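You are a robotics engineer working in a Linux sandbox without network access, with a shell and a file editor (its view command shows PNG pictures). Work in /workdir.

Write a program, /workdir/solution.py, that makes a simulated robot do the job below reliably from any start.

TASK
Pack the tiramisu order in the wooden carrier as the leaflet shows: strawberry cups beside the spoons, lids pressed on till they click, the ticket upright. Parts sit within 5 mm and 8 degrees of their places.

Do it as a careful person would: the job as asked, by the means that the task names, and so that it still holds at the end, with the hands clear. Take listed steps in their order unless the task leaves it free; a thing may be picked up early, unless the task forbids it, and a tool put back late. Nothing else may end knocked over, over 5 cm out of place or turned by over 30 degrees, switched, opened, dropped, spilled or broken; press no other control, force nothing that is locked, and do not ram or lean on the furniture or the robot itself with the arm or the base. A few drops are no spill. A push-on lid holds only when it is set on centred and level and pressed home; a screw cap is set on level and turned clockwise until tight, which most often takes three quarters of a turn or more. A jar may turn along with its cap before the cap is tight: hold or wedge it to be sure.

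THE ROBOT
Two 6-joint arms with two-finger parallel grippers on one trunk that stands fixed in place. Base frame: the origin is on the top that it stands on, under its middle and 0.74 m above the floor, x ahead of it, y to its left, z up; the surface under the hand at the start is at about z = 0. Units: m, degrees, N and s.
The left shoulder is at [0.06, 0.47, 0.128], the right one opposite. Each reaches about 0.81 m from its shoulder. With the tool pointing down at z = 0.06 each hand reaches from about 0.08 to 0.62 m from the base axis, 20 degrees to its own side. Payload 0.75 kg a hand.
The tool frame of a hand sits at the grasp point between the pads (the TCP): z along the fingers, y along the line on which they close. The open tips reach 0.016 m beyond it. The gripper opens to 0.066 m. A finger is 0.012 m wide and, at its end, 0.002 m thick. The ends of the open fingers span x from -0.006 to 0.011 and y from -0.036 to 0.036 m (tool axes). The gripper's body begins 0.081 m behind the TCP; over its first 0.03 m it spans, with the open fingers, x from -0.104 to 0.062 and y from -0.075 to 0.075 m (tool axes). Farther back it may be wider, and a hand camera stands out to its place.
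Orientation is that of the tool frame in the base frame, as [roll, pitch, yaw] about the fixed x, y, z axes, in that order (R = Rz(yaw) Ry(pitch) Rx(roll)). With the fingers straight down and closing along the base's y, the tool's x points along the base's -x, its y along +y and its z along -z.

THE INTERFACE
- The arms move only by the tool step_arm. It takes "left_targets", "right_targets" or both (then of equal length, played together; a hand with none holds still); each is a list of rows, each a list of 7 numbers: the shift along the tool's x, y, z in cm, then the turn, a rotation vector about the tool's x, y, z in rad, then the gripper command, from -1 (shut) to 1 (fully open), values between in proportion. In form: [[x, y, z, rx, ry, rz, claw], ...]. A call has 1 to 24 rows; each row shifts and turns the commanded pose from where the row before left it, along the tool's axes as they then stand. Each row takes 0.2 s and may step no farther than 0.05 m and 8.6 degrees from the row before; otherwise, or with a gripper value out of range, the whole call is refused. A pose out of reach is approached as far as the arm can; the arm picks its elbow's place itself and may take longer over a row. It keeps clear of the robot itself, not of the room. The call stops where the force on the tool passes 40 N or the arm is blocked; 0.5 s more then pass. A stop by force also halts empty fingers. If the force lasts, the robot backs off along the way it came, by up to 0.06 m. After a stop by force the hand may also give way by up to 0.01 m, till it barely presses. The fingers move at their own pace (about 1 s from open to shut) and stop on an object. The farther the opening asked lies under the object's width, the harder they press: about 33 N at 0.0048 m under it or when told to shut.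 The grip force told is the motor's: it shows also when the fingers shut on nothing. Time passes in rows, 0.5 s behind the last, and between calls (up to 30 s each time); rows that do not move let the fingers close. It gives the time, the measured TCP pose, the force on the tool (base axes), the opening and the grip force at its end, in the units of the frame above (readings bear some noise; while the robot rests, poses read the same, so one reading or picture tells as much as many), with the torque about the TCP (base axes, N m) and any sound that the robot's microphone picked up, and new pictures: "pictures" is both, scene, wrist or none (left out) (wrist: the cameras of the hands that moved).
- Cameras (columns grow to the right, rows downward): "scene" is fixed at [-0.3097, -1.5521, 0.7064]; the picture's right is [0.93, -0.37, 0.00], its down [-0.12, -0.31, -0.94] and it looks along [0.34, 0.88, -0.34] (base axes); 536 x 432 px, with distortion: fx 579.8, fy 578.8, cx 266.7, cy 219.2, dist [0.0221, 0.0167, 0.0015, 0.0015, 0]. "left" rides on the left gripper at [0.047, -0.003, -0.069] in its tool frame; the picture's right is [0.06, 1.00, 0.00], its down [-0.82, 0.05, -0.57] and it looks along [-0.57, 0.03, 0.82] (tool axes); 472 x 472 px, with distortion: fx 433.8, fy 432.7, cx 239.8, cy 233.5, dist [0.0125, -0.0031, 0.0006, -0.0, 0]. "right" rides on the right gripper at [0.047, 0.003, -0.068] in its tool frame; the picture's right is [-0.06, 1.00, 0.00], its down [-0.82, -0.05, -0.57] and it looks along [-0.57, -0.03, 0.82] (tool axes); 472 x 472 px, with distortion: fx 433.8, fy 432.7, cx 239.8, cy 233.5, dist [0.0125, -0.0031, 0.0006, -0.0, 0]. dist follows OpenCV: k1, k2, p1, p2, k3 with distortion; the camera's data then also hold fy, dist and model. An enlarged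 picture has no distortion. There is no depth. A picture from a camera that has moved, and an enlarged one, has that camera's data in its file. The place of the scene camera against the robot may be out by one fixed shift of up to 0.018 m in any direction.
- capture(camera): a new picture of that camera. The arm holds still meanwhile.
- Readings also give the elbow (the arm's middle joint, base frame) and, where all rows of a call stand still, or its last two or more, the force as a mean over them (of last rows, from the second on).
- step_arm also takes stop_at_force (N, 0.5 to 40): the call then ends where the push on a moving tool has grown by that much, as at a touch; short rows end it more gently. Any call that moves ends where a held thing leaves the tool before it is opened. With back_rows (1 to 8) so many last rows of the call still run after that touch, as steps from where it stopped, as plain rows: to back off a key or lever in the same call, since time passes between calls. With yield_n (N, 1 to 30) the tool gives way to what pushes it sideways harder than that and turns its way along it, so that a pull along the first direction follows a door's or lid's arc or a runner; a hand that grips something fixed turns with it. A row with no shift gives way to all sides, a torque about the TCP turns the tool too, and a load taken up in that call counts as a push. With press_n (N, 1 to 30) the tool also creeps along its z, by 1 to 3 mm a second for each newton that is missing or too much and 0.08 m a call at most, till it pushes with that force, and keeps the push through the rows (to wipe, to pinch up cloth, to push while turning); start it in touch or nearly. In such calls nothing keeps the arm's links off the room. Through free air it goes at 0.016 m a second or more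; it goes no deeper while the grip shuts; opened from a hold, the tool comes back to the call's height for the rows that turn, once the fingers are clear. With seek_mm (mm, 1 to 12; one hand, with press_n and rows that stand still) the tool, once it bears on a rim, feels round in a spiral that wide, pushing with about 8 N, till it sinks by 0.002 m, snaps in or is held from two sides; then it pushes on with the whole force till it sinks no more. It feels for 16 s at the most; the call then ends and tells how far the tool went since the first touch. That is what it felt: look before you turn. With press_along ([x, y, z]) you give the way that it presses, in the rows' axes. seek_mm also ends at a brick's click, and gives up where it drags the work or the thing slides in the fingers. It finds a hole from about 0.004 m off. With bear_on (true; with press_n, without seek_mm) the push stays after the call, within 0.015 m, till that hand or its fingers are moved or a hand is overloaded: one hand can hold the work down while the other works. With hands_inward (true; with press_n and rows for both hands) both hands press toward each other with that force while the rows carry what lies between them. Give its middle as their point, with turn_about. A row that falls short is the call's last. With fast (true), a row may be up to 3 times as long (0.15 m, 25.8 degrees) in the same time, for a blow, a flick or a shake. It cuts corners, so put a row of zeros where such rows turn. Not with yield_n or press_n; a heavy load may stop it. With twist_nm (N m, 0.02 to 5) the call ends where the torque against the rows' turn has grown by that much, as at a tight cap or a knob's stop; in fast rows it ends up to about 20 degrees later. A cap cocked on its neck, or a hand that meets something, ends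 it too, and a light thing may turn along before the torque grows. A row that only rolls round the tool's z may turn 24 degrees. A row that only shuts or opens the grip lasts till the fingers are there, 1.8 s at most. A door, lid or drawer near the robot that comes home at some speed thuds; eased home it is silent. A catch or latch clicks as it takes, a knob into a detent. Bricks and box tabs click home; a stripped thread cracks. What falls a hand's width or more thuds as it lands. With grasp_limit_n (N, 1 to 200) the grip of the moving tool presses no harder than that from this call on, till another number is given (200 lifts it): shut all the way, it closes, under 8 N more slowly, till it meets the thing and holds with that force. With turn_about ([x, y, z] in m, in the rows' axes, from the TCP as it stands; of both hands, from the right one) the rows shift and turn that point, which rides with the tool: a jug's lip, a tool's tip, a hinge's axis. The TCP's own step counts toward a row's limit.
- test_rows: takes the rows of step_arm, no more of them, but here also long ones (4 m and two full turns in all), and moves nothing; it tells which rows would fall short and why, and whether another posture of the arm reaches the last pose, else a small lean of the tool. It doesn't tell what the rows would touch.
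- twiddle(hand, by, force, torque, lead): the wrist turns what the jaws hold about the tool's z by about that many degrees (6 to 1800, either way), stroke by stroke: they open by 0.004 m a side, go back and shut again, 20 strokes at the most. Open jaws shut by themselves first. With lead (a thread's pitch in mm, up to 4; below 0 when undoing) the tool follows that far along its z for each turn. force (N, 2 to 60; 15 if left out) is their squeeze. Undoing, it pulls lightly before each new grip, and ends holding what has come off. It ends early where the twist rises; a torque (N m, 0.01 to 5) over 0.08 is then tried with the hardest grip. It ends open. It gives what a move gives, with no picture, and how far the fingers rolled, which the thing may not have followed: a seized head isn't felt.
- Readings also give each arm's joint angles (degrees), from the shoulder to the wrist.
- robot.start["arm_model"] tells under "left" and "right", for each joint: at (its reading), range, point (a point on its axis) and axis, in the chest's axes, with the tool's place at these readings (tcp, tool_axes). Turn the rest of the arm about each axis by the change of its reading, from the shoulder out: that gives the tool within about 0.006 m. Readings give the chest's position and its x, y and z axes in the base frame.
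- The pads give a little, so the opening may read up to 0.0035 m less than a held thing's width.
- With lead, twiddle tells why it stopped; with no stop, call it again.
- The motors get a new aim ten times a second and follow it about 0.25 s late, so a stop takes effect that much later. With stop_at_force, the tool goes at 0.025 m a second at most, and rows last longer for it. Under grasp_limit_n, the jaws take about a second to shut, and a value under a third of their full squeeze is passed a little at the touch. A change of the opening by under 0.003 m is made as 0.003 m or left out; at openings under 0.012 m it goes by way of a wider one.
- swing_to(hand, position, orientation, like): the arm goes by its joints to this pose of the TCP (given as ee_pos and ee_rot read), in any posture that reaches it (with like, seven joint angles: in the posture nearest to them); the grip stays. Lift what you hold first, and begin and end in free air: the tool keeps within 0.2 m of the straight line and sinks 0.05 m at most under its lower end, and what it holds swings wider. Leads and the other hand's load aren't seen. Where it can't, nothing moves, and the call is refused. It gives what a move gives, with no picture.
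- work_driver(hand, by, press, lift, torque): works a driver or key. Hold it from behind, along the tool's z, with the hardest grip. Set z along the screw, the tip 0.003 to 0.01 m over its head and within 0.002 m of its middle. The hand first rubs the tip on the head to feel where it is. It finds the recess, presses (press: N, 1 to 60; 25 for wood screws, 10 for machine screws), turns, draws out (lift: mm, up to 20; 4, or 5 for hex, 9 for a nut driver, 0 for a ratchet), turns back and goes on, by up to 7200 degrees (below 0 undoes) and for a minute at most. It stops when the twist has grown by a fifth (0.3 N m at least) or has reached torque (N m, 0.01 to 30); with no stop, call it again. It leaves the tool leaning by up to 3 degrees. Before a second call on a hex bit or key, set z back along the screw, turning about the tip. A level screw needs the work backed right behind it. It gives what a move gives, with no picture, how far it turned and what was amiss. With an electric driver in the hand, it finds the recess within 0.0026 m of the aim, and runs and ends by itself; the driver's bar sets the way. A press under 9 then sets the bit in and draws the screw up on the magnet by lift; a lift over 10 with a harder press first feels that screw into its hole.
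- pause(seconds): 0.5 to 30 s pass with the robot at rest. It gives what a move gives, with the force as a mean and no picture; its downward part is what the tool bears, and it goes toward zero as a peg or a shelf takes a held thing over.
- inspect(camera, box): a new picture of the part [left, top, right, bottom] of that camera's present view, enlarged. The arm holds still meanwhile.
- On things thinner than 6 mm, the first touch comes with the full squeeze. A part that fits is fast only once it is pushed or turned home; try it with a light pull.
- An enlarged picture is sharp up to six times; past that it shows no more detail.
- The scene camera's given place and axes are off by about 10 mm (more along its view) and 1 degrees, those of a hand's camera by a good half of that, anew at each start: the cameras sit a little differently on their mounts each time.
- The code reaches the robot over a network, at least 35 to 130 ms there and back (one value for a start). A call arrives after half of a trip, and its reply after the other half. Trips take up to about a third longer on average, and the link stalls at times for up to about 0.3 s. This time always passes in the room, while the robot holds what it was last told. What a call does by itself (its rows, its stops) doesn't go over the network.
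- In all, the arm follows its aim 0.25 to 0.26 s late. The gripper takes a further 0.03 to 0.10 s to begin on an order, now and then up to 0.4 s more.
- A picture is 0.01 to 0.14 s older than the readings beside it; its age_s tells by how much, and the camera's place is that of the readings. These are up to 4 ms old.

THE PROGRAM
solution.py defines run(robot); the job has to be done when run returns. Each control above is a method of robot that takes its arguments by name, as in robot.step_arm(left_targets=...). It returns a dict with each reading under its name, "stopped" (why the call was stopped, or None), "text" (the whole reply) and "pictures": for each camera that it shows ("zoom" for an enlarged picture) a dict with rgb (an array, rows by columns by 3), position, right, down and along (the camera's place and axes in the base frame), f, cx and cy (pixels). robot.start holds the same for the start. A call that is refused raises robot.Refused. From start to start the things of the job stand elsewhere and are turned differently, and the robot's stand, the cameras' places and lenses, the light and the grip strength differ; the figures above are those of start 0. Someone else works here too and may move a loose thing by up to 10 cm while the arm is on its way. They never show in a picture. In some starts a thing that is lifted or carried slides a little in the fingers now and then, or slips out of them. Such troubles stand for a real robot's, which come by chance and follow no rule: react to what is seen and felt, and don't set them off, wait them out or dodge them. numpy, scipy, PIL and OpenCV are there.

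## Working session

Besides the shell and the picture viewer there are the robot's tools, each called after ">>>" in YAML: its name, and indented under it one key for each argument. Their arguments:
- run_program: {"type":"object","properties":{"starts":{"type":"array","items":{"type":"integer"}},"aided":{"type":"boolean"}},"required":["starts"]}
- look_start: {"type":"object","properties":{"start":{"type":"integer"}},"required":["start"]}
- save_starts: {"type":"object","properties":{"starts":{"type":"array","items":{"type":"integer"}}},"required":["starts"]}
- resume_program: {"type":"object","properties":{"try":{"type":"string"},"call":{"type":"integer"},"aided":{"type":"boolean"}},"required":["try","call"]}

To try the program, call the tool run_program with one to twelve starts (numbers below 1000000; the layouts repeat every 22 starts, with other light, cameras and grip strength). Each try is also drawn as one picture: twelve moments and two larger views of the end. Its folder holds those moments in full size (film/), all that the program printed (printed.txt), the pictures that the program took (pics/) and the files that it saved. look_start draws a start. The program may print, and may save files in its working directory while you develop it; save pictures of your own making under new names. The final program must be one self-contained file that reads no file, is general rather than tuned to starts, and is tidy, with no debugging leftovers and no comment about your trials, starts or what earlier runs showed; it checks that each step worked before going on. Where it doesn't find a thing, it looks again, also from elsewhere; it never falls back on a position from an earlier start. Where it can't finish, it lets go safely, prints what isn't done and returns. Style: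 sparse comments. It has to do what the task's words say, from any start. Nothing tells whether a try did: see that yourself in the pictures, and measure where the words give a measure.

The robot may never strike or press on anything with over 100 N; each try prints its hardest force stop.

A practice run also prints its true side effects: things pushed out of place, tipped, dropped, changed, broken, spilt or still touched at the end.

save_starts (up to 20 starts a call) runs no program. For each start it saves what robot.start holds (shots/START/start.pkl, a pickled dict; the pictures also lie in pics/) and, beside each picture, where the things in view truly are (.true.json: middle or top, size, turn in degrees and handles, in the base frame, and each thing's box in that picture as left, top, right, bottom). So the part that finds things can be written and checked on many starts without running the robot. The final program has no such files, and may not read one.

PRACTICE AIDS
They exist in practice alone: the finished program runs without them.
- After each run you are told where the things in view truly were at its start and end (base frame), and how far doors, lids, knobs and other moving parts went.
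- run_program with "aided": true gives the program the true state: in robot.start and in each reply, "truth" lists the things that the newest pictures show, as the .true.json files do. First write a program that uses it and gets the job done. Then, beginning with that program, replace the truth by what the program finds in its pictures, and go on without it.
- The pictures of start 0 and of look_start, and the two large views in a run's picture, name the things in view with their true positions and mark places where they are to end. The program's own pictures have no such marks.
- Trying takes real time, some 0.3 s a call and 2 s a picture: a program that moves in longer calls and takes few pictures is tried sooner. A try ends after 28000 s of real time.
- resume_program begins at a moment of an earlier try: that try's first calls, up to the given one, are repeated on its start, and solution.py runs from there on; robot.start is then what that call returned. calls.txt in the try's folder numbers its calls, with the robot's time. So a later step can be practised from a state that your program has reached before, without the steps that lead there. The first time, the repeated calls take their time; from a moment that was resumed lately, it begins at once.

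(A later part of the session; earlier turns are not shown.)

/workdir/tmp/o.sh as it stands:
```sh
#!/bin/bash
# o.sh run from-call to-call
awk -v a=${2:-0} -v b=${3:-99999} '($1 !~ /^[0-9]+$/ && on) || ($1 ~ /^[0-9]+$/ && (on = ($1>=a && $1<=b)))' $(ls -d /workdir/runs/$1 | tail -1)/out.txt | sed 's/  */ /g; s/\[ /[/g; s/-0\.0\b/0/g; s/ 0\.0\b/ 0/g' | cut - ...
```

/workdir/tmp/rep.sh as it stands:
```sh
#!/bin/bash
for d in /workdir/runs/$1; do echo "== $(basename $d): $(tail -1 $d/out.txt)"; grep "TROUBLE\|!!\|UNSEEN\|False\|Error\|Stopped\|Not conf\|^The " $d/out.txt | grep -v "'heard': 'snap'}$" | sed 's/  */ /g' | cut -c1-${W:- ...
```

```bash
cd /workdir && cat src/h_hand.py
```

```text
# ---------------------------------------------------------------- handling

RIGID = spread(0.2, 0.2, 0.2, 0.05, 0.05, 0.05)
LEANING = spread(2, 2, 0.3, 3.5, 3.5, 2.5)
ROUGHLY = np.eye(2) / (1.5 * MM)
# where to aim, in three rounds of three, at an opening that a part doesn't enter
AIMS = np.array([[(0, 0), (0, 0), (1, 1)], [(0, 0), (-1, -1), (1, -1)], [(-1, 1), (2, 1.5), (-2, -1.5)]]) * 0.8 * MM


def watch(room, arm, target, flaw, partner_at=None, ranges=(0.24, 0.3, 0.38)):
    """Brings a camera to see a point, from an easy posture whose view has little flaw; False if there is none."""
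    poses = room.vantages(arm, target, ranges, partner_at)
    q, blank = arm.angles(poses), room.blank(arm)
    cost = 4 * np.linalg.norm(target - (poses @ arm.mount)[:, :3, 3], axis=1) + [flaw(blank.moved(at)) for at in q]
    cost += arm.strain(q) + arm.shyness(q) + 0.08 * q[:, 5] ** 2 + 0.1 * np.abs(q - arm.q).sum(1)
    for T in poses[np.argsort(cost)[:6]]:
        try:
            room.travel(arm, T)
            return True
        except Blocked:
            continue
    return False


def track(room, view):
    """Fits the carrier in a picture and follows it where it has been shifted."""
    carrier = room.carrier
    fit = sight(room, view, carrier, carrier.T, RIGID)
    for cov in spread(4, 4, 0.1, 0.1, 0.1, 2), ROUGH:
        if fit.support < 0.85:
            wider = sight(room, view, carrier, carrier.T, cov)
            if wider.support > fit.support + 0.08 and wider.count > fit.count:
                fit = wider
    if fit.good and fit.count > 60:
        T = upright(fit, CARRIER)
        shift = np.linalg.norm(untwist(inv(carrier.T) @ T) * [1, 1, 1, 0, 0, 0.1])
        room.put(carrier, blend(carrier.T, T, [np.clip(shift / (4 * MM), 0.4, 1)])[0])
    elif fit.support < 0.5 and len(fit.outline()[0]) > 120:
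        raise Trouble("the carrier isn't where it was")
    return fit


def squared(grip, hold):
    """A part's pose in the tool's frame, once the pads have centred it and turned a thin one into their plane."""
    if hold.thin:
        normal = grip[:3, :3] @ about(2, hold.headings[0])[:, 1]
        grip = pose(hold.pad, rot(np.cross(normal, [0, np.sign(normal[1]), 0]))) @ pose(-hold.pad) @ grip
    return shifted(grip, [0, -carry(grip, UP * hold.height)[1], 0])


def slack(arm, scale):
    """How far the held thing may have slid in the fingers, as a covariance."""
    out_of_plane = 0.25 if arm.hold.thin else 0.8
    cov = spread(3 * scale, out_of_plane / 2, 3 * scale, out_of_plane, 4 * scale, out_of_plane)
    spin = 4 * (arm.load.kind is SPOON and not arm.hold.thin)
    return seen_from(pose(-arm.hold.pad) @ arm.grip, cov) + spread(0, 0, 0, 0, 0, spin)


def regard(room, arm, view):
    """Measures how the held thing sits in the fingers, and how uncertain that is."""
    arm.loose, least = slack(arm, 1), 0.5
    if arm.hold.thin:
        arm.grip = squared(arm.grip, arm.hold)
        return
    T = arm.tool(view.q) @ arm.grip
    for cov in arm.loose, slack(arm, 3):
        fit = sight(room, view, arm.load, T, cov, RIGID)
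        if fit.edged > least and fit.support > 0.3 and fit.count >= 12:
            arm.grip, arm.loose = arm.mount @ fit.M, fit.cov + spread(0.4, 0.4, 0.4, 0.3, 0.3, 0.3)
            least = fit.edged + 0.1
        if fit.edged > 0.75:
            break


def footing(T, z):
    """The upright pose, on the level z, of a part that may lean in a slot."""
    return flat(*carry(T, UP * 14 * MM)[:2], yaw_of(T), z)


def peer(room, arm, thing, near):
    """Brings the camera to where a flat thing shows well, in a posture not far from a given one."""
    top = raised(pose(), 1.6 * thing.kind.height)

    def flaw(view):
        fit = expect(room, view, thing, thing.T, LEANING)
        unknown = np.sqrt(np.diag(seen_from(top, fit.foresee()))[:3].sum())
        return unknown / MM + 60 / (len(fit.outline()[0]) + 10) + 0.5 * np.abs(view.q - near).sum()

    return watch(room, arm, thing.middle, flaw, ranges=(0.17, 0.21, 0.26))


def pick(room, arm, thing, hold, grasp):
    gate = np.max(thing.kind.solids, (0, 1))[2] - hold.height + TIP - hold.pad[2] + 2 * MM
    above = raised(thing.T @ grasp, gate + 0.016)
    if not (thing.kind in FLAT and peer(room, arm, thing, arm.angles(above))):
        room.travel(arm, above)
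    fit = sight(room, room.look(arm), thing, thing.T, LEANING if thing.base else STILL)
    if not fit.good:
        raise Trouble(f"the {thing.kind.name} isn't where it was")
    room.put(thing, footing(fit.T, thing.T[2, 3]), thing.base)
    if thing.kind in FLAT:
        room.travel(arm, raised(fit.T @ grasp, gate + 0.016))
    if hold.opening < OPEN:
        arm.fingers(hold.opening)
    arm.glide(raised(fit.T @ grasp, gate + 0.012))
    if arm.descend(fit.T @ grasp, hold.pad, gate, ROUGHLY) < 3 * MM:
        arm.fingers(0, grasp_limit_n=hold.squeeze)
    if not max(hold.width / 4, hold.width - 6 * MM) < arm.width < hold.width + 2.5 * MM:
        withdraw(arm, hold)
        raise Trouble(f"the fingers missed the {thing.kind.name}")
    arm.load, arm.hold, arm.grip = thing, hold, squared(inv(arm.tool()) @ fit.T, hold)
    room.put(thing, footing(arm.tool() @ arm.grip, thing.T[2, 3]), thing.base)
    arm.glide(raised(arm.tool(), 0.04), 0.012)
    regard(room, arm, room.look(arm))


def onlook(room, arm, relative):
    """Brings the other camera to where it adds most to what the holding hand's own will see."""
    thing, carrier = arm.load, room.carrier
    held = carrier.T @ relative
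    tool = held @ inv(arm.grip)
    own = expect(room, room.blank(arm).moved(arm.angles(tool)), carrier, carrier.T, RIGID)
    ours = arm.loose + seen_from(relative, own.foresee())

    def flaw(view):
        theirs = seen_from(relative, expect(room, view, carrier, carrier.T, RIGID, None, [tool]).foresee() + RIGID)
        learnt = ours + theirs - expect(room, view, thing, held, ours + theirs, RIGID, [tool]).foresee()
        gain = ours @ np.linalg.inv(ours + theirs)
        unknown = np.sqrt(np.diag(ours - gain @ learnt @ gain.T)[:2])
        return 2.5 * np.linalg.norm(unknown / ENTRY[thing.kind][1:] / MM)

    watch(room, arm.partner, held[:3, 3], flaw, [arm.tool(), tool, raised(tool, -0.04)])


def align(room, arm):
    """Looks with both cameras; returns where the arm should take the carrier to be, going by the held thing."""
    carrier, view, side = room.carrier, room.look(arm), room.look(arm.partner)
    base = track(room, side)
    regard(room, arm, view)
    held = arm.tool() @ arm.grip
    own = sight(room, view, carrier, carrier.T, RIGID)
    if own.support > 0.45 and own.count >= 10:
        relative, cov = inv(own.T) @ held, own.cov
    else:
        relative, cov = inv(carrier.T) @ held, seen_from(inv(arm.tool()) @ carrier.T, arm.doubt)
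    theirs = seen_from(relative, base.cov + RIGID)
    allowances = [arm.loose, slack(arm, 3)] if arm.hold.thin else [arm.loose]
    for loose in allowances if base.good else ():
        ours = loose + seen_from(relative, cov)
        seen = sight(room, side, arm.load, base.T @ relative, ours + theirs, RIGID)
        if seen.good:
            surprise = np.linalg.solve(ours + theirs, untwist(inv(seen.guess) @ seen.M))
            relative, arm.grip = relative @ twist(ours @ surprise), arm.grip @ twist(loose @ surprise)
            break
    return arm.tool() @ arm.grip @ inv(relative)


def lower(room, arm, seat, aim):
    """Lowers the held thing into its opening; False, with the thing lifted again, if it bears on the rim."""
    kind = arm.load.kind
    entry, *within = np.array(ENTRY[kind]) * MM
    target = align(room, arm) @ seat @ flat(*aim)
    gauge = target[:2, :2].T / np.c_[within]
    if arm.descend(target @ inv(arm.grip), arm.grip[:3, 3], entry, gauge) < 5 * MM:
        relative = inv(align(room, arm) @ seat) @ arm.tool() @ arm.grip
        highest = relative[2, 3] + np.abs(relative[2, :2]) @ kind.solids[0][1, :2]
        if highest < 5 * MM:
            return True
    arm.glide(raised(target, entry + 12 * MM) @ inv(arm.grip), 0.01)
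    return False


def withdraw(arm, hold):
    arm.load = None
    arm.fingers(hold.opening)
    arm.glide(raised(arm.tool(), 0.04), 0.012)


def approach(room, arm, down, rise):
    """Brings the tool that high over a pose, or nearer to the shoulder where that is out of easy reach."""
    poses = np.array([raised(drawn_in(arm, down, pull), rise) for pull in np.arange(0, 0.1, 0.015)])
    room.travel(arm, poses[np.argmax(arm.strain(arm.angles(poses)) < 0.85)])


def place(room, arm, seat):
    """Puts the held thing on its seat in the carrier, with the other hand's camera looking on."""
    thing, carrier = arm.load, room.carrier
    seat = seat @ best_turn(room, arm, carrier.T @ seat)
    hover = max(ENTRY[thing.kind][0] * MM, 0.04 - seat[2, 3]) + 0.016
    for aims in AIMS:
        approach(room, arm, carrier.T @ seat @ inv(arm.grip), max(hover, 0.08 - seat[2, 3]))
        onlook(room, arm, raised(seat, hover))
        track(room, room.look(arm.partner))
        arm.glide(raised(carrier.T @ seat, hover) @ inv(arm.grip))
        if any(lower(room, arm, seat, aim) for aim in aims):
            room.put(thing, carrier.T @ seat, carrier)
            return withdraw(arm, arm.hold)
        arm.partner.failures.append(arm.partner.q)
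    raise Trouble(f"the {thing.kind.name} won't go in")


def set_down(arm, target, gate):
    """Lowers the held thing by feel and lets it go."""
    for aim in AIMS.reshape(-1, 2)[1:]:
        goal = target @ flat(*aim) @ inv(arm.grip)
        arm.glide(raised(goal, gate + 0.012), 0.01)
        if arm.descend(goal, arm.grip[:3, 3], gate, ROUGHLY * 2) < 5 * MM:
            break
    withdraw(arm, arm.hold)


def put_back(room, arm):
    """Returns the held thing to where it was taken from."""
    thing = arm.load
    target = thing.T @ best_turn(room, arm, thing.T)
    approach(room, arm, target @ inv(arm.grip), 0.05)
    regard(room, arm, room.look(arm))
    set_down(arm, target, ENTRY[thing.kind][0] * MM if thing.base else 0.005)


def press_on(arm, lid):
    """Presses a lid home with the shut fingertips; True if it clicks."""
    tip = np.array([2.6 * MM, 0, TIP])
    goal = shifted(arm.tool(), carry(lid.T, UP * 15 * MM) - carry(arm.tool(), tip))
    arm.fingers(0, grasp_limit_n=10)
    arm.descend(goal, tip, 0.008, ROUGHLY * 0.6)
    arm.press(tip)
    arm.glide(raised(goal, 0.04))
    return arm.clicked
```

>>> run_program:
  starts: [33,41,39,40,21,22,25,34]
  aided: true

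```text
start 33: the program ran to its end; ended at 1086 s after 787 calls; force stops 0; side effects: none; picture: runs/027_start33/film.png
truly, at the start (base frame, m): wooden dessert carrier middle [0.313, 0.079, 0.02], turned -88.0 degrees; ice pack middle [0.295, 0.536, 0.012], turned 32.0 degrees; card pot holder middle [0.314, 0.343, 0.029], turned -68.0 degrees; coffee tiramisu cup middle [0.194, -0.116, 0.03], turned -59.0 degrees; strawberry tiramisu cup middle [0.073, -0.227, 0.03], turned 42.0 degrees; coffee tiramisu cup middle [0.311, -0.129, 0.03], turned 49.0 degrees; strawberry tiramisu cup middle [0.374, -0.229, 0.03], turned -19.0 degrees; wooden dessert spoon middle [0.502, 0.465, 0.053], turned -90.0 degrees; wooden dessert spoon middle [0.502, 0.425, 0.053], turned -90.0 degrees; wooden dessert spoon middle [0.497, 0.385, 0.053], turned -90.0 degrees; wooden dessert spoon middle [0.502, 0.345, 0.053], turned -90.0 degrees; order ticket middle [0.501, 0.265, 0.049], turned -90.0 degrees; domed lid middle [0.198, -0.294, 0.008], turned 154.0 degrees; domed lid middle [0.295, -0.356, 0.008], turned 145.0 degrees; domed lid middle [0.421, -0.131, 0.008], turned 6.0 degrees; domed lid middle [0.445, -0.321, 0.008], turned -158.0 degrees
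truly, at the end (base frame, m): wooden dessert carrier middle [0.313, 0.08, 0.02], turned -88.0 degrees; ice pack middle [0.306, 0.088, 0.017], turned -88.0 degrees; card pot holder middle [0.305, 0.09, 0.06], turned -88.0 degrees; coffee tiramisu cup middle [0.352, 0.134, 0.035], turned 19.0 degrees; strawberry tiramisu cup middle [0.354, 0.048, 0.035], turned 59.0 degrees; coffee tiramisu cup middle [0.257, 0.13, 0.035], turned 85.0 degrees; strawberry tiramisu cup middle [0.257, 0.046, 0.035], turned -16.0 degrees; wooden dessert spoon middle [0.371, -0.019, 0.055], turned -88.0 degrees; wooden dessert spoon middle [0.292, -0.021, 0.055], turned -88.0 degrees; wooden dessert spoon middle [0.248, -0.023, 0.055], turned -88.0 degrees; order ticket middle [0.406, 0.092, 0.063], turned -88.0 degrees; domed lid middle [0.257, 0.13, 0.066], turned -36.0 degrees; domed lid middle [0.257, 0.046, 0.066], turned 178.0 degrees; domed lid middle [0.354, 0.048, 0.066], turned -22.0 degrees; domed lid middle [0.352, 0.134, 0.066], turned 174.0 degrees

start 41: the program ran to its end; ended at 375 s after 221 calls; force stops 0; side effects: none; picture: runs/027_start41/film.png
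truly, at the start (base frame, m): wooden dessert carrier middle [0.335, 0.094, 0.02], turned -117.0 degrees; ice pack middle [0.293, 0.548, 0.012], turned -177.0 degrees; card pot holder middle [0.259, 0.366, 0.029], turned 170.0 degrees; coffee tiramisu cup middle [0.149, -0.147, 0.03], turned -90.0 degrees; strawberry tiramisu cup middle [0.204, -0.294, 0.03], turned -164.0 degrees; coffee tiramisu cup middle [0.264, -0.107, 0.03], turned -36.0 degrees; strawberry tiramisu cup middle [0.294, -0.215, 0.03], turned 21.0 degrees; wooden dessert spoon middle [0.503, 0.465, 0.053], turned -90.0 degrees; wooden dessert spoon middle [0.503, 0.425, 0.053], turned -90.0 degrees; wooden dessert spoon middle [0.497, 0.385, 0.053], turned -90.0 degrees; wooden dessert spoon middle [0.503, 0.345, 0.053], turned -90.0 degrees; order ticket middle [0.502, 0.265, 0.049], turned -90.0 degrees; domed lid middle [0.198, -0.433, 0.008], turned -91.0 degrees; domed lid middle [0.421, -0.415, 0.008], turned 5.0 degrees; domed lid middle [0.474, -0.147, 0.008], turned 50.0 degrees; domed lid middle [0.567, -0.292, 0.008], turned -51.0 degrees
truly, at the end (base frame, m): wooden dessert carrier middle [0.335, 0.094, 0.02], turned -117.0 degrees; ice pack middle [0.291, 0.55, 0.012], turned -177.0 degrees; card pot holder middle [0.259, 0.366, 0.029], turned 170.0 degrees; coffee tiramisu cup middle [0.149, -0.147, 0.03], turned -90.0 degrees; strawberry tiramisu cup middle [0.204, -0.294, 0.03], turned -164.0 degrees; coffee tiramisu cup middle [0.264, -0.107, 0.03], turned -36.0 degrees; strawberry tiramisu cup middle [0.294, -0.215, 0.03], turned 21.0 degrees; wooden dessert spoon middle [0.503, 0.465, 0.053], turned -90.0 degrees; wooden dessert spoon middle [0.503, 0.425, 0.053],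 turned -90.0 degrees; wooden dessert spoon middle [0.497, 0.385, 0.053], turned -90.0 degrees; wooden dessert spoon middle [0.503, 0.345, 0.053], turned -90.0 degrees; order ticket middle [0.502, 0.265, 0.049], turned -90.0 degrees; domed lid middle [0.198, -0.433, 0.008], turned -91.0 degrees; domed lid middle [0.421, -0.415, 0.008], turned 5.0 degrees; domed lid middle [0.474, -0.147, 0.008], turned 50.0 degrees; bread tray middle [0.255, -0.81, 0.015], turned -90.0 degrees
Stopped, as the carrier isn't where it was. Not packed: ice pack, pot holder, strawberry cup, strawberry cup, coffee cup, coffee cup, lid, lid, lid, lid, spoon, spoon, spoon, spoon, ticket.

start 39: the program ran to its end; ended at 1173 s after 881 calls; force stops 0; side effects: none; picture: runs/027_start39/film.png
truly, at the start (base frame, m): wooden dessert carrier middle [0.411, -0.024, 0.02], turned -94.0 degrees; ice pack middle [0.255, 0.421, 0.012], turned 89.0 degrees; card pot holder middle [0.227, 0.228, 0.029], turned -176.0 degrees; coffee tiramisu cup middle [0.224, -0.178, 0.03], turned 129.0 degrees; strawberry tiramisu cup middle [0.242, -0.302, 0.03], turned 100.0 degrees; coffee tiramisu cup middle [0.362, -0.227, 0.03], turned 48.0 degrees; strawberry tiramisu cup middle [0.338, -0.334, 0.03], turned 41.0 degrees; wooden dessert spoon middle [0.502, 0.365, 0.053], turned -90.0 degrees; wooden dessert spoon middle [0.502, 0.325, 0.053], turned -90.0 degrees; wooden dessert spoon middle [0.497, 0.285, 0.053], turned -90.0 degrees; wooden dessert spoon middle [0.503, 0.245, 0.053], turned -90.0 degrees; order ticket middle [0.502, 0.165, 0.049], turned -90.0 degrees; domed lid middle [0.155, -0.271, 0.008], turned -99.0 degrees; domed lid middle [0.209, -0.432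, 0.008], turned -71.0 degrees; domed lid middle [0.449, -0.216, 0.008], turned -107.0 degrees; domed lid middle [0.434, -0.369, 0.008], turned -124.0 degrees
truly, at the end (base frame, m): wooden dessert carrier middle [0.411, -0.024, 0.02], turned -94.0 degrees; card pot holder middle [0.405, -0.014, 0.06], turned 86.0 degrees; coffee tiramisu cup middle [0.36, 0.032, 0.035], turned 94.0 degrees; strawberry tiramisu cup middle [0.45, -0.058, 0.035], turned 67.0 degrees; coffee tiramisu cup middle [0.457, 0.025, 0.035], turned 14.0 degrees; strawberry tiramisu cup middle [0.352, -0.052, 0.035], turned 36.0 degrees; wooden dessert spoon middle [0.339, -0.119, 0.055], turned -98.0 degrees; wooden dessert spoon middle [0.379, -0.122, 0.055], turned -97.0 degrees; wooden dessert spoon middle [0.419, -0.125, 0.055], turned 86.0 degrees; wooden dessert spoon middle [0.459, -0.128, 0.055], turned 86.0 degrees; order ticket middle [0.504, -0.021, 0.062], turned -94.0 degrees; domed lid middle [0.457, 0.025, 0.066], turned 166.0 degrees; domed lid middle [0.36, 0.032, 0.066], turned 93.0 degrees; domed lid middle [0.352, -0.052, 0.066], turned -96.0 degrees; domed lid middle [0.45, -0.058, 0.066], turned -112.0 degrees

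start 40: the program ran to its end; ended at 1073 s after 783 calls; force stops 0; side effects: none; picture: runs/027_start40/film.png
truly, at the start (base frame, m): wooden dessert carrier middle [0.313, -0.028, 0.02], turned -88.0 degrees; ice pack middle [0.299, 0.442, 0.012], turned -137.0 degrees; card pot holder middle [0.152, 0.224, 0.029], turned -21.0 degrees; coffee tiramisu cup middle [0.243, -0.256, 0.03], turned 180.0 degrees; coffee tiramisu cup middle [0.356, -0.21, 0.03], turned 179.0 degrees; strawberry tiramisu cup middle [0.34, -0.283, 0.03], turned 15.0 degrees; wooden dessert spoon middle [0.503, 0.365, 0.053], turned -90.0 degrees; wooden dessert spoon middle [0.503, 0.325, 0.053], turned -90.0 degrees; wooden dessert spoon middle [0.497, 0.285, 0.053], turned -90.0 degrees; wooden dessert spoon middle [0.503, 0.245, 0.053], turned -90.0 degrees; order ticket middle [0.502, 0.165, 0.049], turned -90.0 degrees; domed lid middle [0.236, -0.452, 0.008], turned -157.0 degrees; domed lid middle [0.435, -0.506, 0.008], turned 39.0 degrees; domed lid middle [0.458, -0.249, 0.008], turned -89.0 degrees; domed lid middle [0.411, -0.378, 0.008], turned 59.0 degrees
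truly, at the end (base frame, m): wooden dessert carrier middle [0.313, -0.027, 0.02], turned -88.0 degrees; ice pack middle [0.306, -0.018, 0.017], turned 92.0 degrees; card pot holder middle [0.305, -0.017, 0.06], turned -88.0 degrees; coffee tiramisu cup middle [0.352, 0.027, 0.035], turned 168.0 degrees; strawberry tiramisu cup middle [0.258, -0.061, 0.035], turned 23.0 degrees; coffee tiramisu cup middle [0.254, 0.022, 0.035], turned 153.0 degrees; strawberry tiramisu cup middle [0.354, -0.057, 0.035], turned 4.0 degrees; wooden dessert spoon middle [0.252, -0.13, 0.055], turned -87.0 degrees; wooden dessert spoon middle [0.373, -0.124, 0.055], turned -87.0 degrees; wooden dessert spoon middle [0.291, -0.13, 0.055], turned -88.0 degrees; wooden dessert spoon middle [0.332, -0.126, 0.055], turned -88.0 degrees; order ticket middle [0.406, -0.015, 0.063], turned -88.0 degrees; domed lid middle [0.254, 0.022, 0.066], turned -109.0 degrees; domed lid middle [0.352, 0.027, 0.066], turned 91.0 degrees; domed lid middle [0.258, -0.061, 0.066], turned -71.0 degrees; domed lid middle [0.354, -0.057, 0.066], turned 77.0 degrees

start 21: the program ran to its end; ended at 1035 s after 758 calls; force stops 0; side effects: none; picture: runs/027_start21/film.png
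truly, at the start (base frame, m): wooden dessert carrier middle [0.312, 0.084, 0.02], turned -97.0 degrees; ice pack middle [0.395, 0.571, 0.012], turned 103.0 degrees; card pot holder middle [0.295, 0.334, 0.029], turned -80.0 degrees; coffee tiramisu cup middle [0.201, -0.091, 0.03], turned -168.0 degrees; strawberry tiramisu cup middle [0.116, -0.112, 0.03], turned 80.0 degrees; coffee tiramisu cup middle [0.364, -0.118, 0.03], turned 170.0 degrees; strawberry tiramisu cup middle [0.233, -0.166, 0.03], turned -6.0 degrees; wooden dessert spoon middle [0.502, 0.465, 0.053], turned -90.0 degrees; wooden dessert spoon middle [0.502, 0.425, 0.053], turned -90.0 degrees; wooden dessert spoon middle [0.497, 0.385, 0.053], turned -90.0 degrees; wooden dessert spoon middle [0.502, 0.345, 0.053], turned -90.0 degrees; order ticket middle [0.501, 0.265, 0.049], turned -90.0 degrees; domed lid middle [0.11, -0.291, 0.008], turned 53.0 degrees; domed lid middle [0.366, -0.305, 0.008], turned 140.0 degrees; domed lid middle [0.465, -0.095, 0.008], turned -45.0 degrees; domed lid middle [0.425, -0.215, 0.008], turned -85.0 degrees
truly, at the end (base frame, m): wooden dessert carrier middle [0.312, 0.084, 0.02], turned -97.0 degrees; card pot holder middle [0.306, 0.095, 0.06], turned -98.0 degrees; coffee tiramisu cup middle [0.357, 0.129, 0.035], turned -115.0 degrees; strawberry tiramisu cup middle [0.347, 0.048, 0.035], turned 150.0 degrees; coffee tiramisu cup middle [0.265, 0.143, 0.035], turned -152.0 degrees; strawberry tiramisu cup middle [0.252, 0.059, 0.035], turned -26.0 degrees; wooden dessert spoon middle [0.354, -0.021, 0.055], turned -97.0 degrees; wooden dessert spoon middle [0.314, -0.016, 0.055], turned -97.0 degrees; wooden dessert spoon middle [0.275, -0.011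, 0.055], turned -97.0 degrees; wooden dessert spoon middle [0.236, -0.008, 0.055], turned -97.0 degrees; order ticket middle [0.409, 0.082, 0.063], turned -97.0 degrees; domed lid middle [0.265, 0.143, 0.066], turned -163.0 degrees; domed lid middle [0.252, 0.059, 0.066], turned 148.0 degrees; domed lid middle [0.347, 0.048, 0.066], turned 25.0 degrees; domed lid middle [0.357, 0.129, 0.066], turned -151.0 degrees; bread tray middle [0.255, -0.81, 0.015], turned -90.0 degrees

start 22: the program ran to its end; ended at 1178 s after 850 calls; force stops 0; side effects: none; picture: runs/027_start22/film.png
truly, at the start (base frame, m): wooden dessert carrier middle [0.331, 0.049, 0.02], turned -90.0 degrees; ice pack middle [0.249, 0.537, 0.012], turned -105.0 degrees; card pot holder middle [0.279, 0.31, 0.029], turned 170.0 degrees; strawberry tiramisu cup middle [0.238, -0.121, 0.03], turned 66.0 degrees; coffee tiramisu cup middle [0.345, -0.115, 0.03], turned -39.0 degrees; strawberry tiramisu cup middle [0.335, -0.212, 0.03], turned -148.0 degrees; wooden dessert spoon middle [0.503, 0.465, 0.053], turned -90.0 degrees; wooden dessert spoon middle [0.503, 0.425, 0.053], turned -90.0 degrees; wooden dessert spoon middle [0.497, 0.385, 0.053], turned -90.0 degrees; wooden dessert spoon middle [0.503, 0.345, 0.053], turned -90.0 degrees; order ticket middle [0.502, 0.265, 0.049], turned -90.0 degrees; domed lid middle [0.193, -0.303, 0.008], turned 133.0 degrees; domed lid middle [0.433, -0.426, 0.008], turned -30.0 degrees; domed lid middle [0.444, -0.148, 0.008], turned -82.0 degrees; domed lid middle [0.469, -0.259, 0.008], turned -108.0 degrees; leaflet middle [0.62, -0.023, 0.133], turned -90.0 degrees
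truly, at the end (base frame, m): wooden dessert carrier middle [0.331, 0.049, 0.02], turned -90.0 degrees; ice pack middle [0.325, 0.057, 0.017], turned -90.0 degrees; card pot holder middle [0.324, 0.059, 0.06], turned 91.0 degrees; coffee tiramisu cup middle [0.37, 0.103, 0.035], turned 74.0 degrees; strawberry tiramisu cup middle [0.275, 0.017, 0.035], turned 36.0 degrees; coffee tiramisu cup middle [0.278, 0.101, 0.035], turned -52.0 degrees; strawberry tiramisu cup middle [0.373, 0.017, 0.035], turned 169.0 degrees; wooden dessert spoon middle [0.303, -0.051, 0.055], turned -89.0 degrees; wooden dessert spoon middle [0.262, -0.052, 0.055], turned -90.0 degrees; wooden dessert spoon middle [0.342, -0.052, 0.055], turned -89.0 degrees; wooden dessert spoon middle [0.386, -0.05, 0.055], turned -89.0 degrees; order ticket middle [0.427, 0.061, 0.063], turned -90.0 degrees; domed lid middle [0.278, 0.101, 0.066], turned -68.0 degrees; domed lid middle [0.37, 0.103, 0.066], turned 30.0 degrees; domed lid middle [0.275, 0.017, 0.066], turned -50.0 degrees; domed lid middle [0.373, 0.017, 0.066], turned -120.0 degrees

start 25: the program ran to its end; ended at 994 s after 751 calls; force stops 0; side effects: none; picture: runs/027_start25/film.png
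truly, at the start (base frame, m): wooden dessert carrier middle [0.297, -0.032, 0.02], turned -88.0 degrees; ice pack middle [0.266, 0.441, 0.012], turned 152.0 degrees; card pot holder middle [0.215, 0.226, 0.029], turned 64.0 degrees; coffee tiramisu cup middle [0.072, -0.297, 0.03], turned 131.0 degrees; strawberry tiramisu cup middle [0.204, -0.402, 0.03], turned 117.0 degrees; coffee tiramisu cup middle [0.122, -0.089, 0.03], turned -38.0 degrees; strawberry tiramisu cup middle [0.197, -0.259, 0.03], turned -157.0 degrees; wooden dessert spoon middle [0.403, 0.365, 0.053], turned -90.0 degrees; wooden dessert spoon middle [0.403, 0.325, 0.053], turned -90.0 degrees; wooden dessert spoon middle [0.397, 0.285, 0.053], turned -90.0 degrees; wooden dessert spoon middle [0.403, 0.245, 0.053], turned -90.0 degrees; order ticket middle [0.402, 0.165, 0.049], turned -90.0 degrees; domed lid middle [0.218, -0.501, 0.008], turned 44.0 degrees; domed lid middle [0.413, -0.431, 0.008], turned -118.0 degrees; domed lid middle [0.373, -0.224, 0.008], turned -60.0 degrees; domed lid middle [0.361, -0.344, 0.008], turned -78.0 degrees
truly, at the end (base frame, m): wooden dessert carrier middle [0.296, -0.031, 0.02], turned -87.0 degrees; card pot holder middle [0.288, -0.022, 0.06], turned 92.0 degrees; coffee tiramisu cup middle [0.335, 0.023, 0.035], turned 89.0 degrees; strawberry tiramisu cup middle [0.242, -0.066, 0.035], turned 121.0 degrees; coffee tiramisu cup middle [0.24, 0.017, 0.035], turned 24.0 degrees; strawberry tiramisu cup middle [0.336, -0.062, 0.035], turned 162.0 degrees; wooden dessert spoon middle [0.236, -0.134, 0.055], turned -87.0 degrees; wooden dessert spoon middle [0.357, -0.128, 0.055], turned -87.0 degrees; wooden dessert spoon middle [0.276,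 -0.132, 0.055], turned -88.0 degrees; wooden dessert spoon middle [0.316, -0.131, 0.055], turned -89.0 degrees; order ticket middle [0.391, -0.018, 0.063], turned -88.0 degrees; domed lid middle [0.24, 0.017, 0.066], turned 30.0 degrees; domed lid middle [0.335, 0.023, 0.066], turned -71.0 degrees; domed lid middle [0.336, -0.062, 0.066], turned -72.0 degrees; domed lid middle [0.242, -0.066, 0.066], turned -60.0 degrees

start 34: the program ran to its end; ended at 1066 s after 780 calls; force stops 0; side effects: none; picture: runs/027_start34/film.png
truly, at the start (base frame, m): wooden dessert carrier middle [0.308, 0.069, 0.02], turned -98.0 degrees; ice pack middle [0.393, 0.576, 0.012], turned 10.0 degrees; card pot holder middle [0.291, 0.362, 0.029], turned -95.0 degrees; coffee tiramisu cup middle [0.11, -0.005, 0.03], turned 3.0 degrees; strawberry tiramisu cup middle [0.236, -0.111, 0.03], turned -73.0 degrees; coffee tiramisu cup middle [0.476, -0.049, 0.03], turned -150.0 degrees; strawberry tiramisu cup middle [0.273, -0.267, 0.03], turned 6.0 degrees; wooden dessert spoon middle [0.503, 0.465, 0.053], turned -90.0 degrees; wooden dessert spoon middle [0.503, 0.425, 0.053], turned -90.0 degrees; wooden dessert spoon middle [0.497, 0.385, 0.053], turned -90.0 degrees; wooden dessert spoon middle [0.503, 0.345, 0.053], turned -90.0 degrees; order ticket middle [0.502, 0.265, 0.049], turned -90.0 degrees; domed lid middle [0.198, -0.424, 0.008], turned -161.0 degrees; domed lid middle [0.407, -0.374, 0.008], turned -81.0 degrees; domed lid middle [0.435, -0.183, 0.008], turned -82.0 degrees; domed lid middle [0.499, -0.292, 0.008], turned -82.0 degrees
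truly, at the end (base frame, m): wooden dessert carrier middle [0.308, 0.069, 0.02], turned -98.0 degrees; ice pack middle [0.303, 0.08, 0.017], turned -98.0 degrees; card pot holder middle [0.302, 0.08, 0.06], turned -98.0 degrees; coffee tiramisu cup middle [0.354, 0.116, 0.035], turned -22.0 degrees; strawberry tiramisu cup middle [0.248, 0.044, 0.035], turned -97.0 degrees; coffee tiramisu cup middle [0.261, 0.127, 0.035], turned -124.0 degrees; strawberry tiramisu cup middle [0.344, 0.031, 0.035], turned 67.0 degrees; wooden dessert spoon middle [0.349, -0.037, 0.055], turned -98.0 degrees; wooden dessert spoon middle [0.309, -0.032, 0.055], turned -98.0 degrees; wooden dessert spoon middle [0.266, -0.026, 0.055], turned -98.0 degrees; wooden dessert spoon middle [0.23, -0.021, 0.055], turned -98.0 degrees; order ticket middle [0.404, 0.065, 0.063], turned -98.0 degrees; domed lid middle [0.261, 0.127, 0.066], turned 57.0 degrees; domed lid middle [0.344, 0.031, 0.066], turned 14.0 degrees; domed lid middle [0.248, 0.044, 0.066], turned -92.0 degrees; domed lid middle [0.354, 0.116, 0.066], turned -119.0 degrees
```

```bash
cd /workdir && bash tmp/rep.sh '027_*' 2>&1 | cut -c1-230 | head -120
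```

```text
== 027_start21:  758  1035 end, real 890 s
 653 905 lower -> False
== 027_start22:  850  1178 end, real 1038 s
 63 118 !! step_arm stopped in row 6 (left hand): the held thing left the tool; the commanded pose is now the measured one {}
 63 118 pick TROUBLE the ice pack slipped out of the fingers
 365 528 lower -> False
 403 579 pick TROUBLE the lid isn't where it was
 610 870 lower -> False
 630 890 lower -> False
 644 903 lower -> False
== 027_start25:  751   994 end, real 869 s
 726 967 lower -> False
== 027_start33:  787  1086 end, real 954 s
 573 813 lower -> False
 590 829 lower -> False
== 027_start34:  780  1066 end, real 940 s
 648 906 lower -> False
 759 1041 lower -> False
== 027_start39:  881  1173 end, real 1020 s
 139 210 lower -> False
 590 789 pick TROUBLE the spoon isn't where it was
 690 928 pick TROUBLE the spoon isn't where it was
== 027_start40:  783  1072 end, real 923 s
 753 1038 lower -> False
== 027_start41:  221   375 end, real 294 s
 68 127 track TROUBLE the carrier isn't where it was
 68 127 place TROUBLE the carrier isn't where it was
 101 180 track TROUBLE the carrier isn't where it was
 101 180 place TROUBLE the carrier isn't where it was
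 136 236 track TROUBLE the carrier isn't where it was
 136 236 place TROUBLE the carrier isn't where it was
 172 293 track TROUBLE the carrier isn't where it was
 172 293 place TROUBLE the carrier isn't where it was
 206 349 track TROUBLE the carrier isn't where it was
 206 349 place TROUBLE the carrier isn't where it was
 206 349 pack TROUBLE the carrier isn't where it was
Stopped, as the carrier isn't where it was. Not packed: ice pack, pot holder, strawberry cup, strawberry cup, coffee cup, coffee cup, lid, lid, lid, lid, spoon, spoon, sp
```

```bash
cd /workdir && W=230 bash tmp/o.sh 027_start41 0 70
```

```text
 0 0 survey 
 48 95 carrier [0.3 0.1] -115.46259247214066 []
 48 95 pack ice pack 
 48 95 search ice pack
 50 102 fit#167 l ice pa OK 1.00/1.00 96 [-1.1 0.5 0.7 0.1 -0.1 0.1] tru [-8.8 9.6 0.7] y-178 t0
 50 102 search -> True
 50 102 pick left ice pack tilt 0 w36
 52 104 fit#168 l ice pa OK 1.00/1.00 60 [-0.1 -0.1 1.4 0 0.1 0] tru [-8.8 9.5 1.4] y-178 t0
 62 115 descend gate 14: 24.0/0.3 18.4/1.0 16.5/1.0 13.3/1.3 11.3/0.5 9.5/0.5 6.3/0.6 3.3/1.2 -0.6/0.8 [-0.4 -0.2 -0.1]
 63 116 shut 35.4 F 18.8
 65 118 fit#169 l ice pa OK 1.00/1.00 52 [1.2 0 -1.1 0 -0.2 0.1] tru [-7.5 8.9 0.6] y-179 t0
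 68 127 fit#170 r carrie BAD 0.01/0.02 2 [-0.4 -0.8 0.5 -0.1 0.1 0.1] tru [6.9 9.4 0.4] y2 t0
 68 127 fit#171 r carrie BAD 0.08/0.08 23 [-2.3 11.2 0.1 0.2 0 -2.4] tru [18.0 6.0 0.2] y-1 t0
 68 127 fit#172 r carrie BAD 0.32/0.32 109 [-26.8 17.8 0.9 0.2 0.1 1.4] tru [35.2 25.5 0.9] y3 t0
 68 127 track TROUBLE the carrier isn't where it was
 68 127 place TROUBLE the carrier isn't where it was
 68 127 recover 
 68 127 put_back left
 70 132 fit#173 l ice pa OK 1.00/1.00 52 [0.1 0 0 0 0 0] tru [-7.4 8.9 0.3] y-178 t1
```

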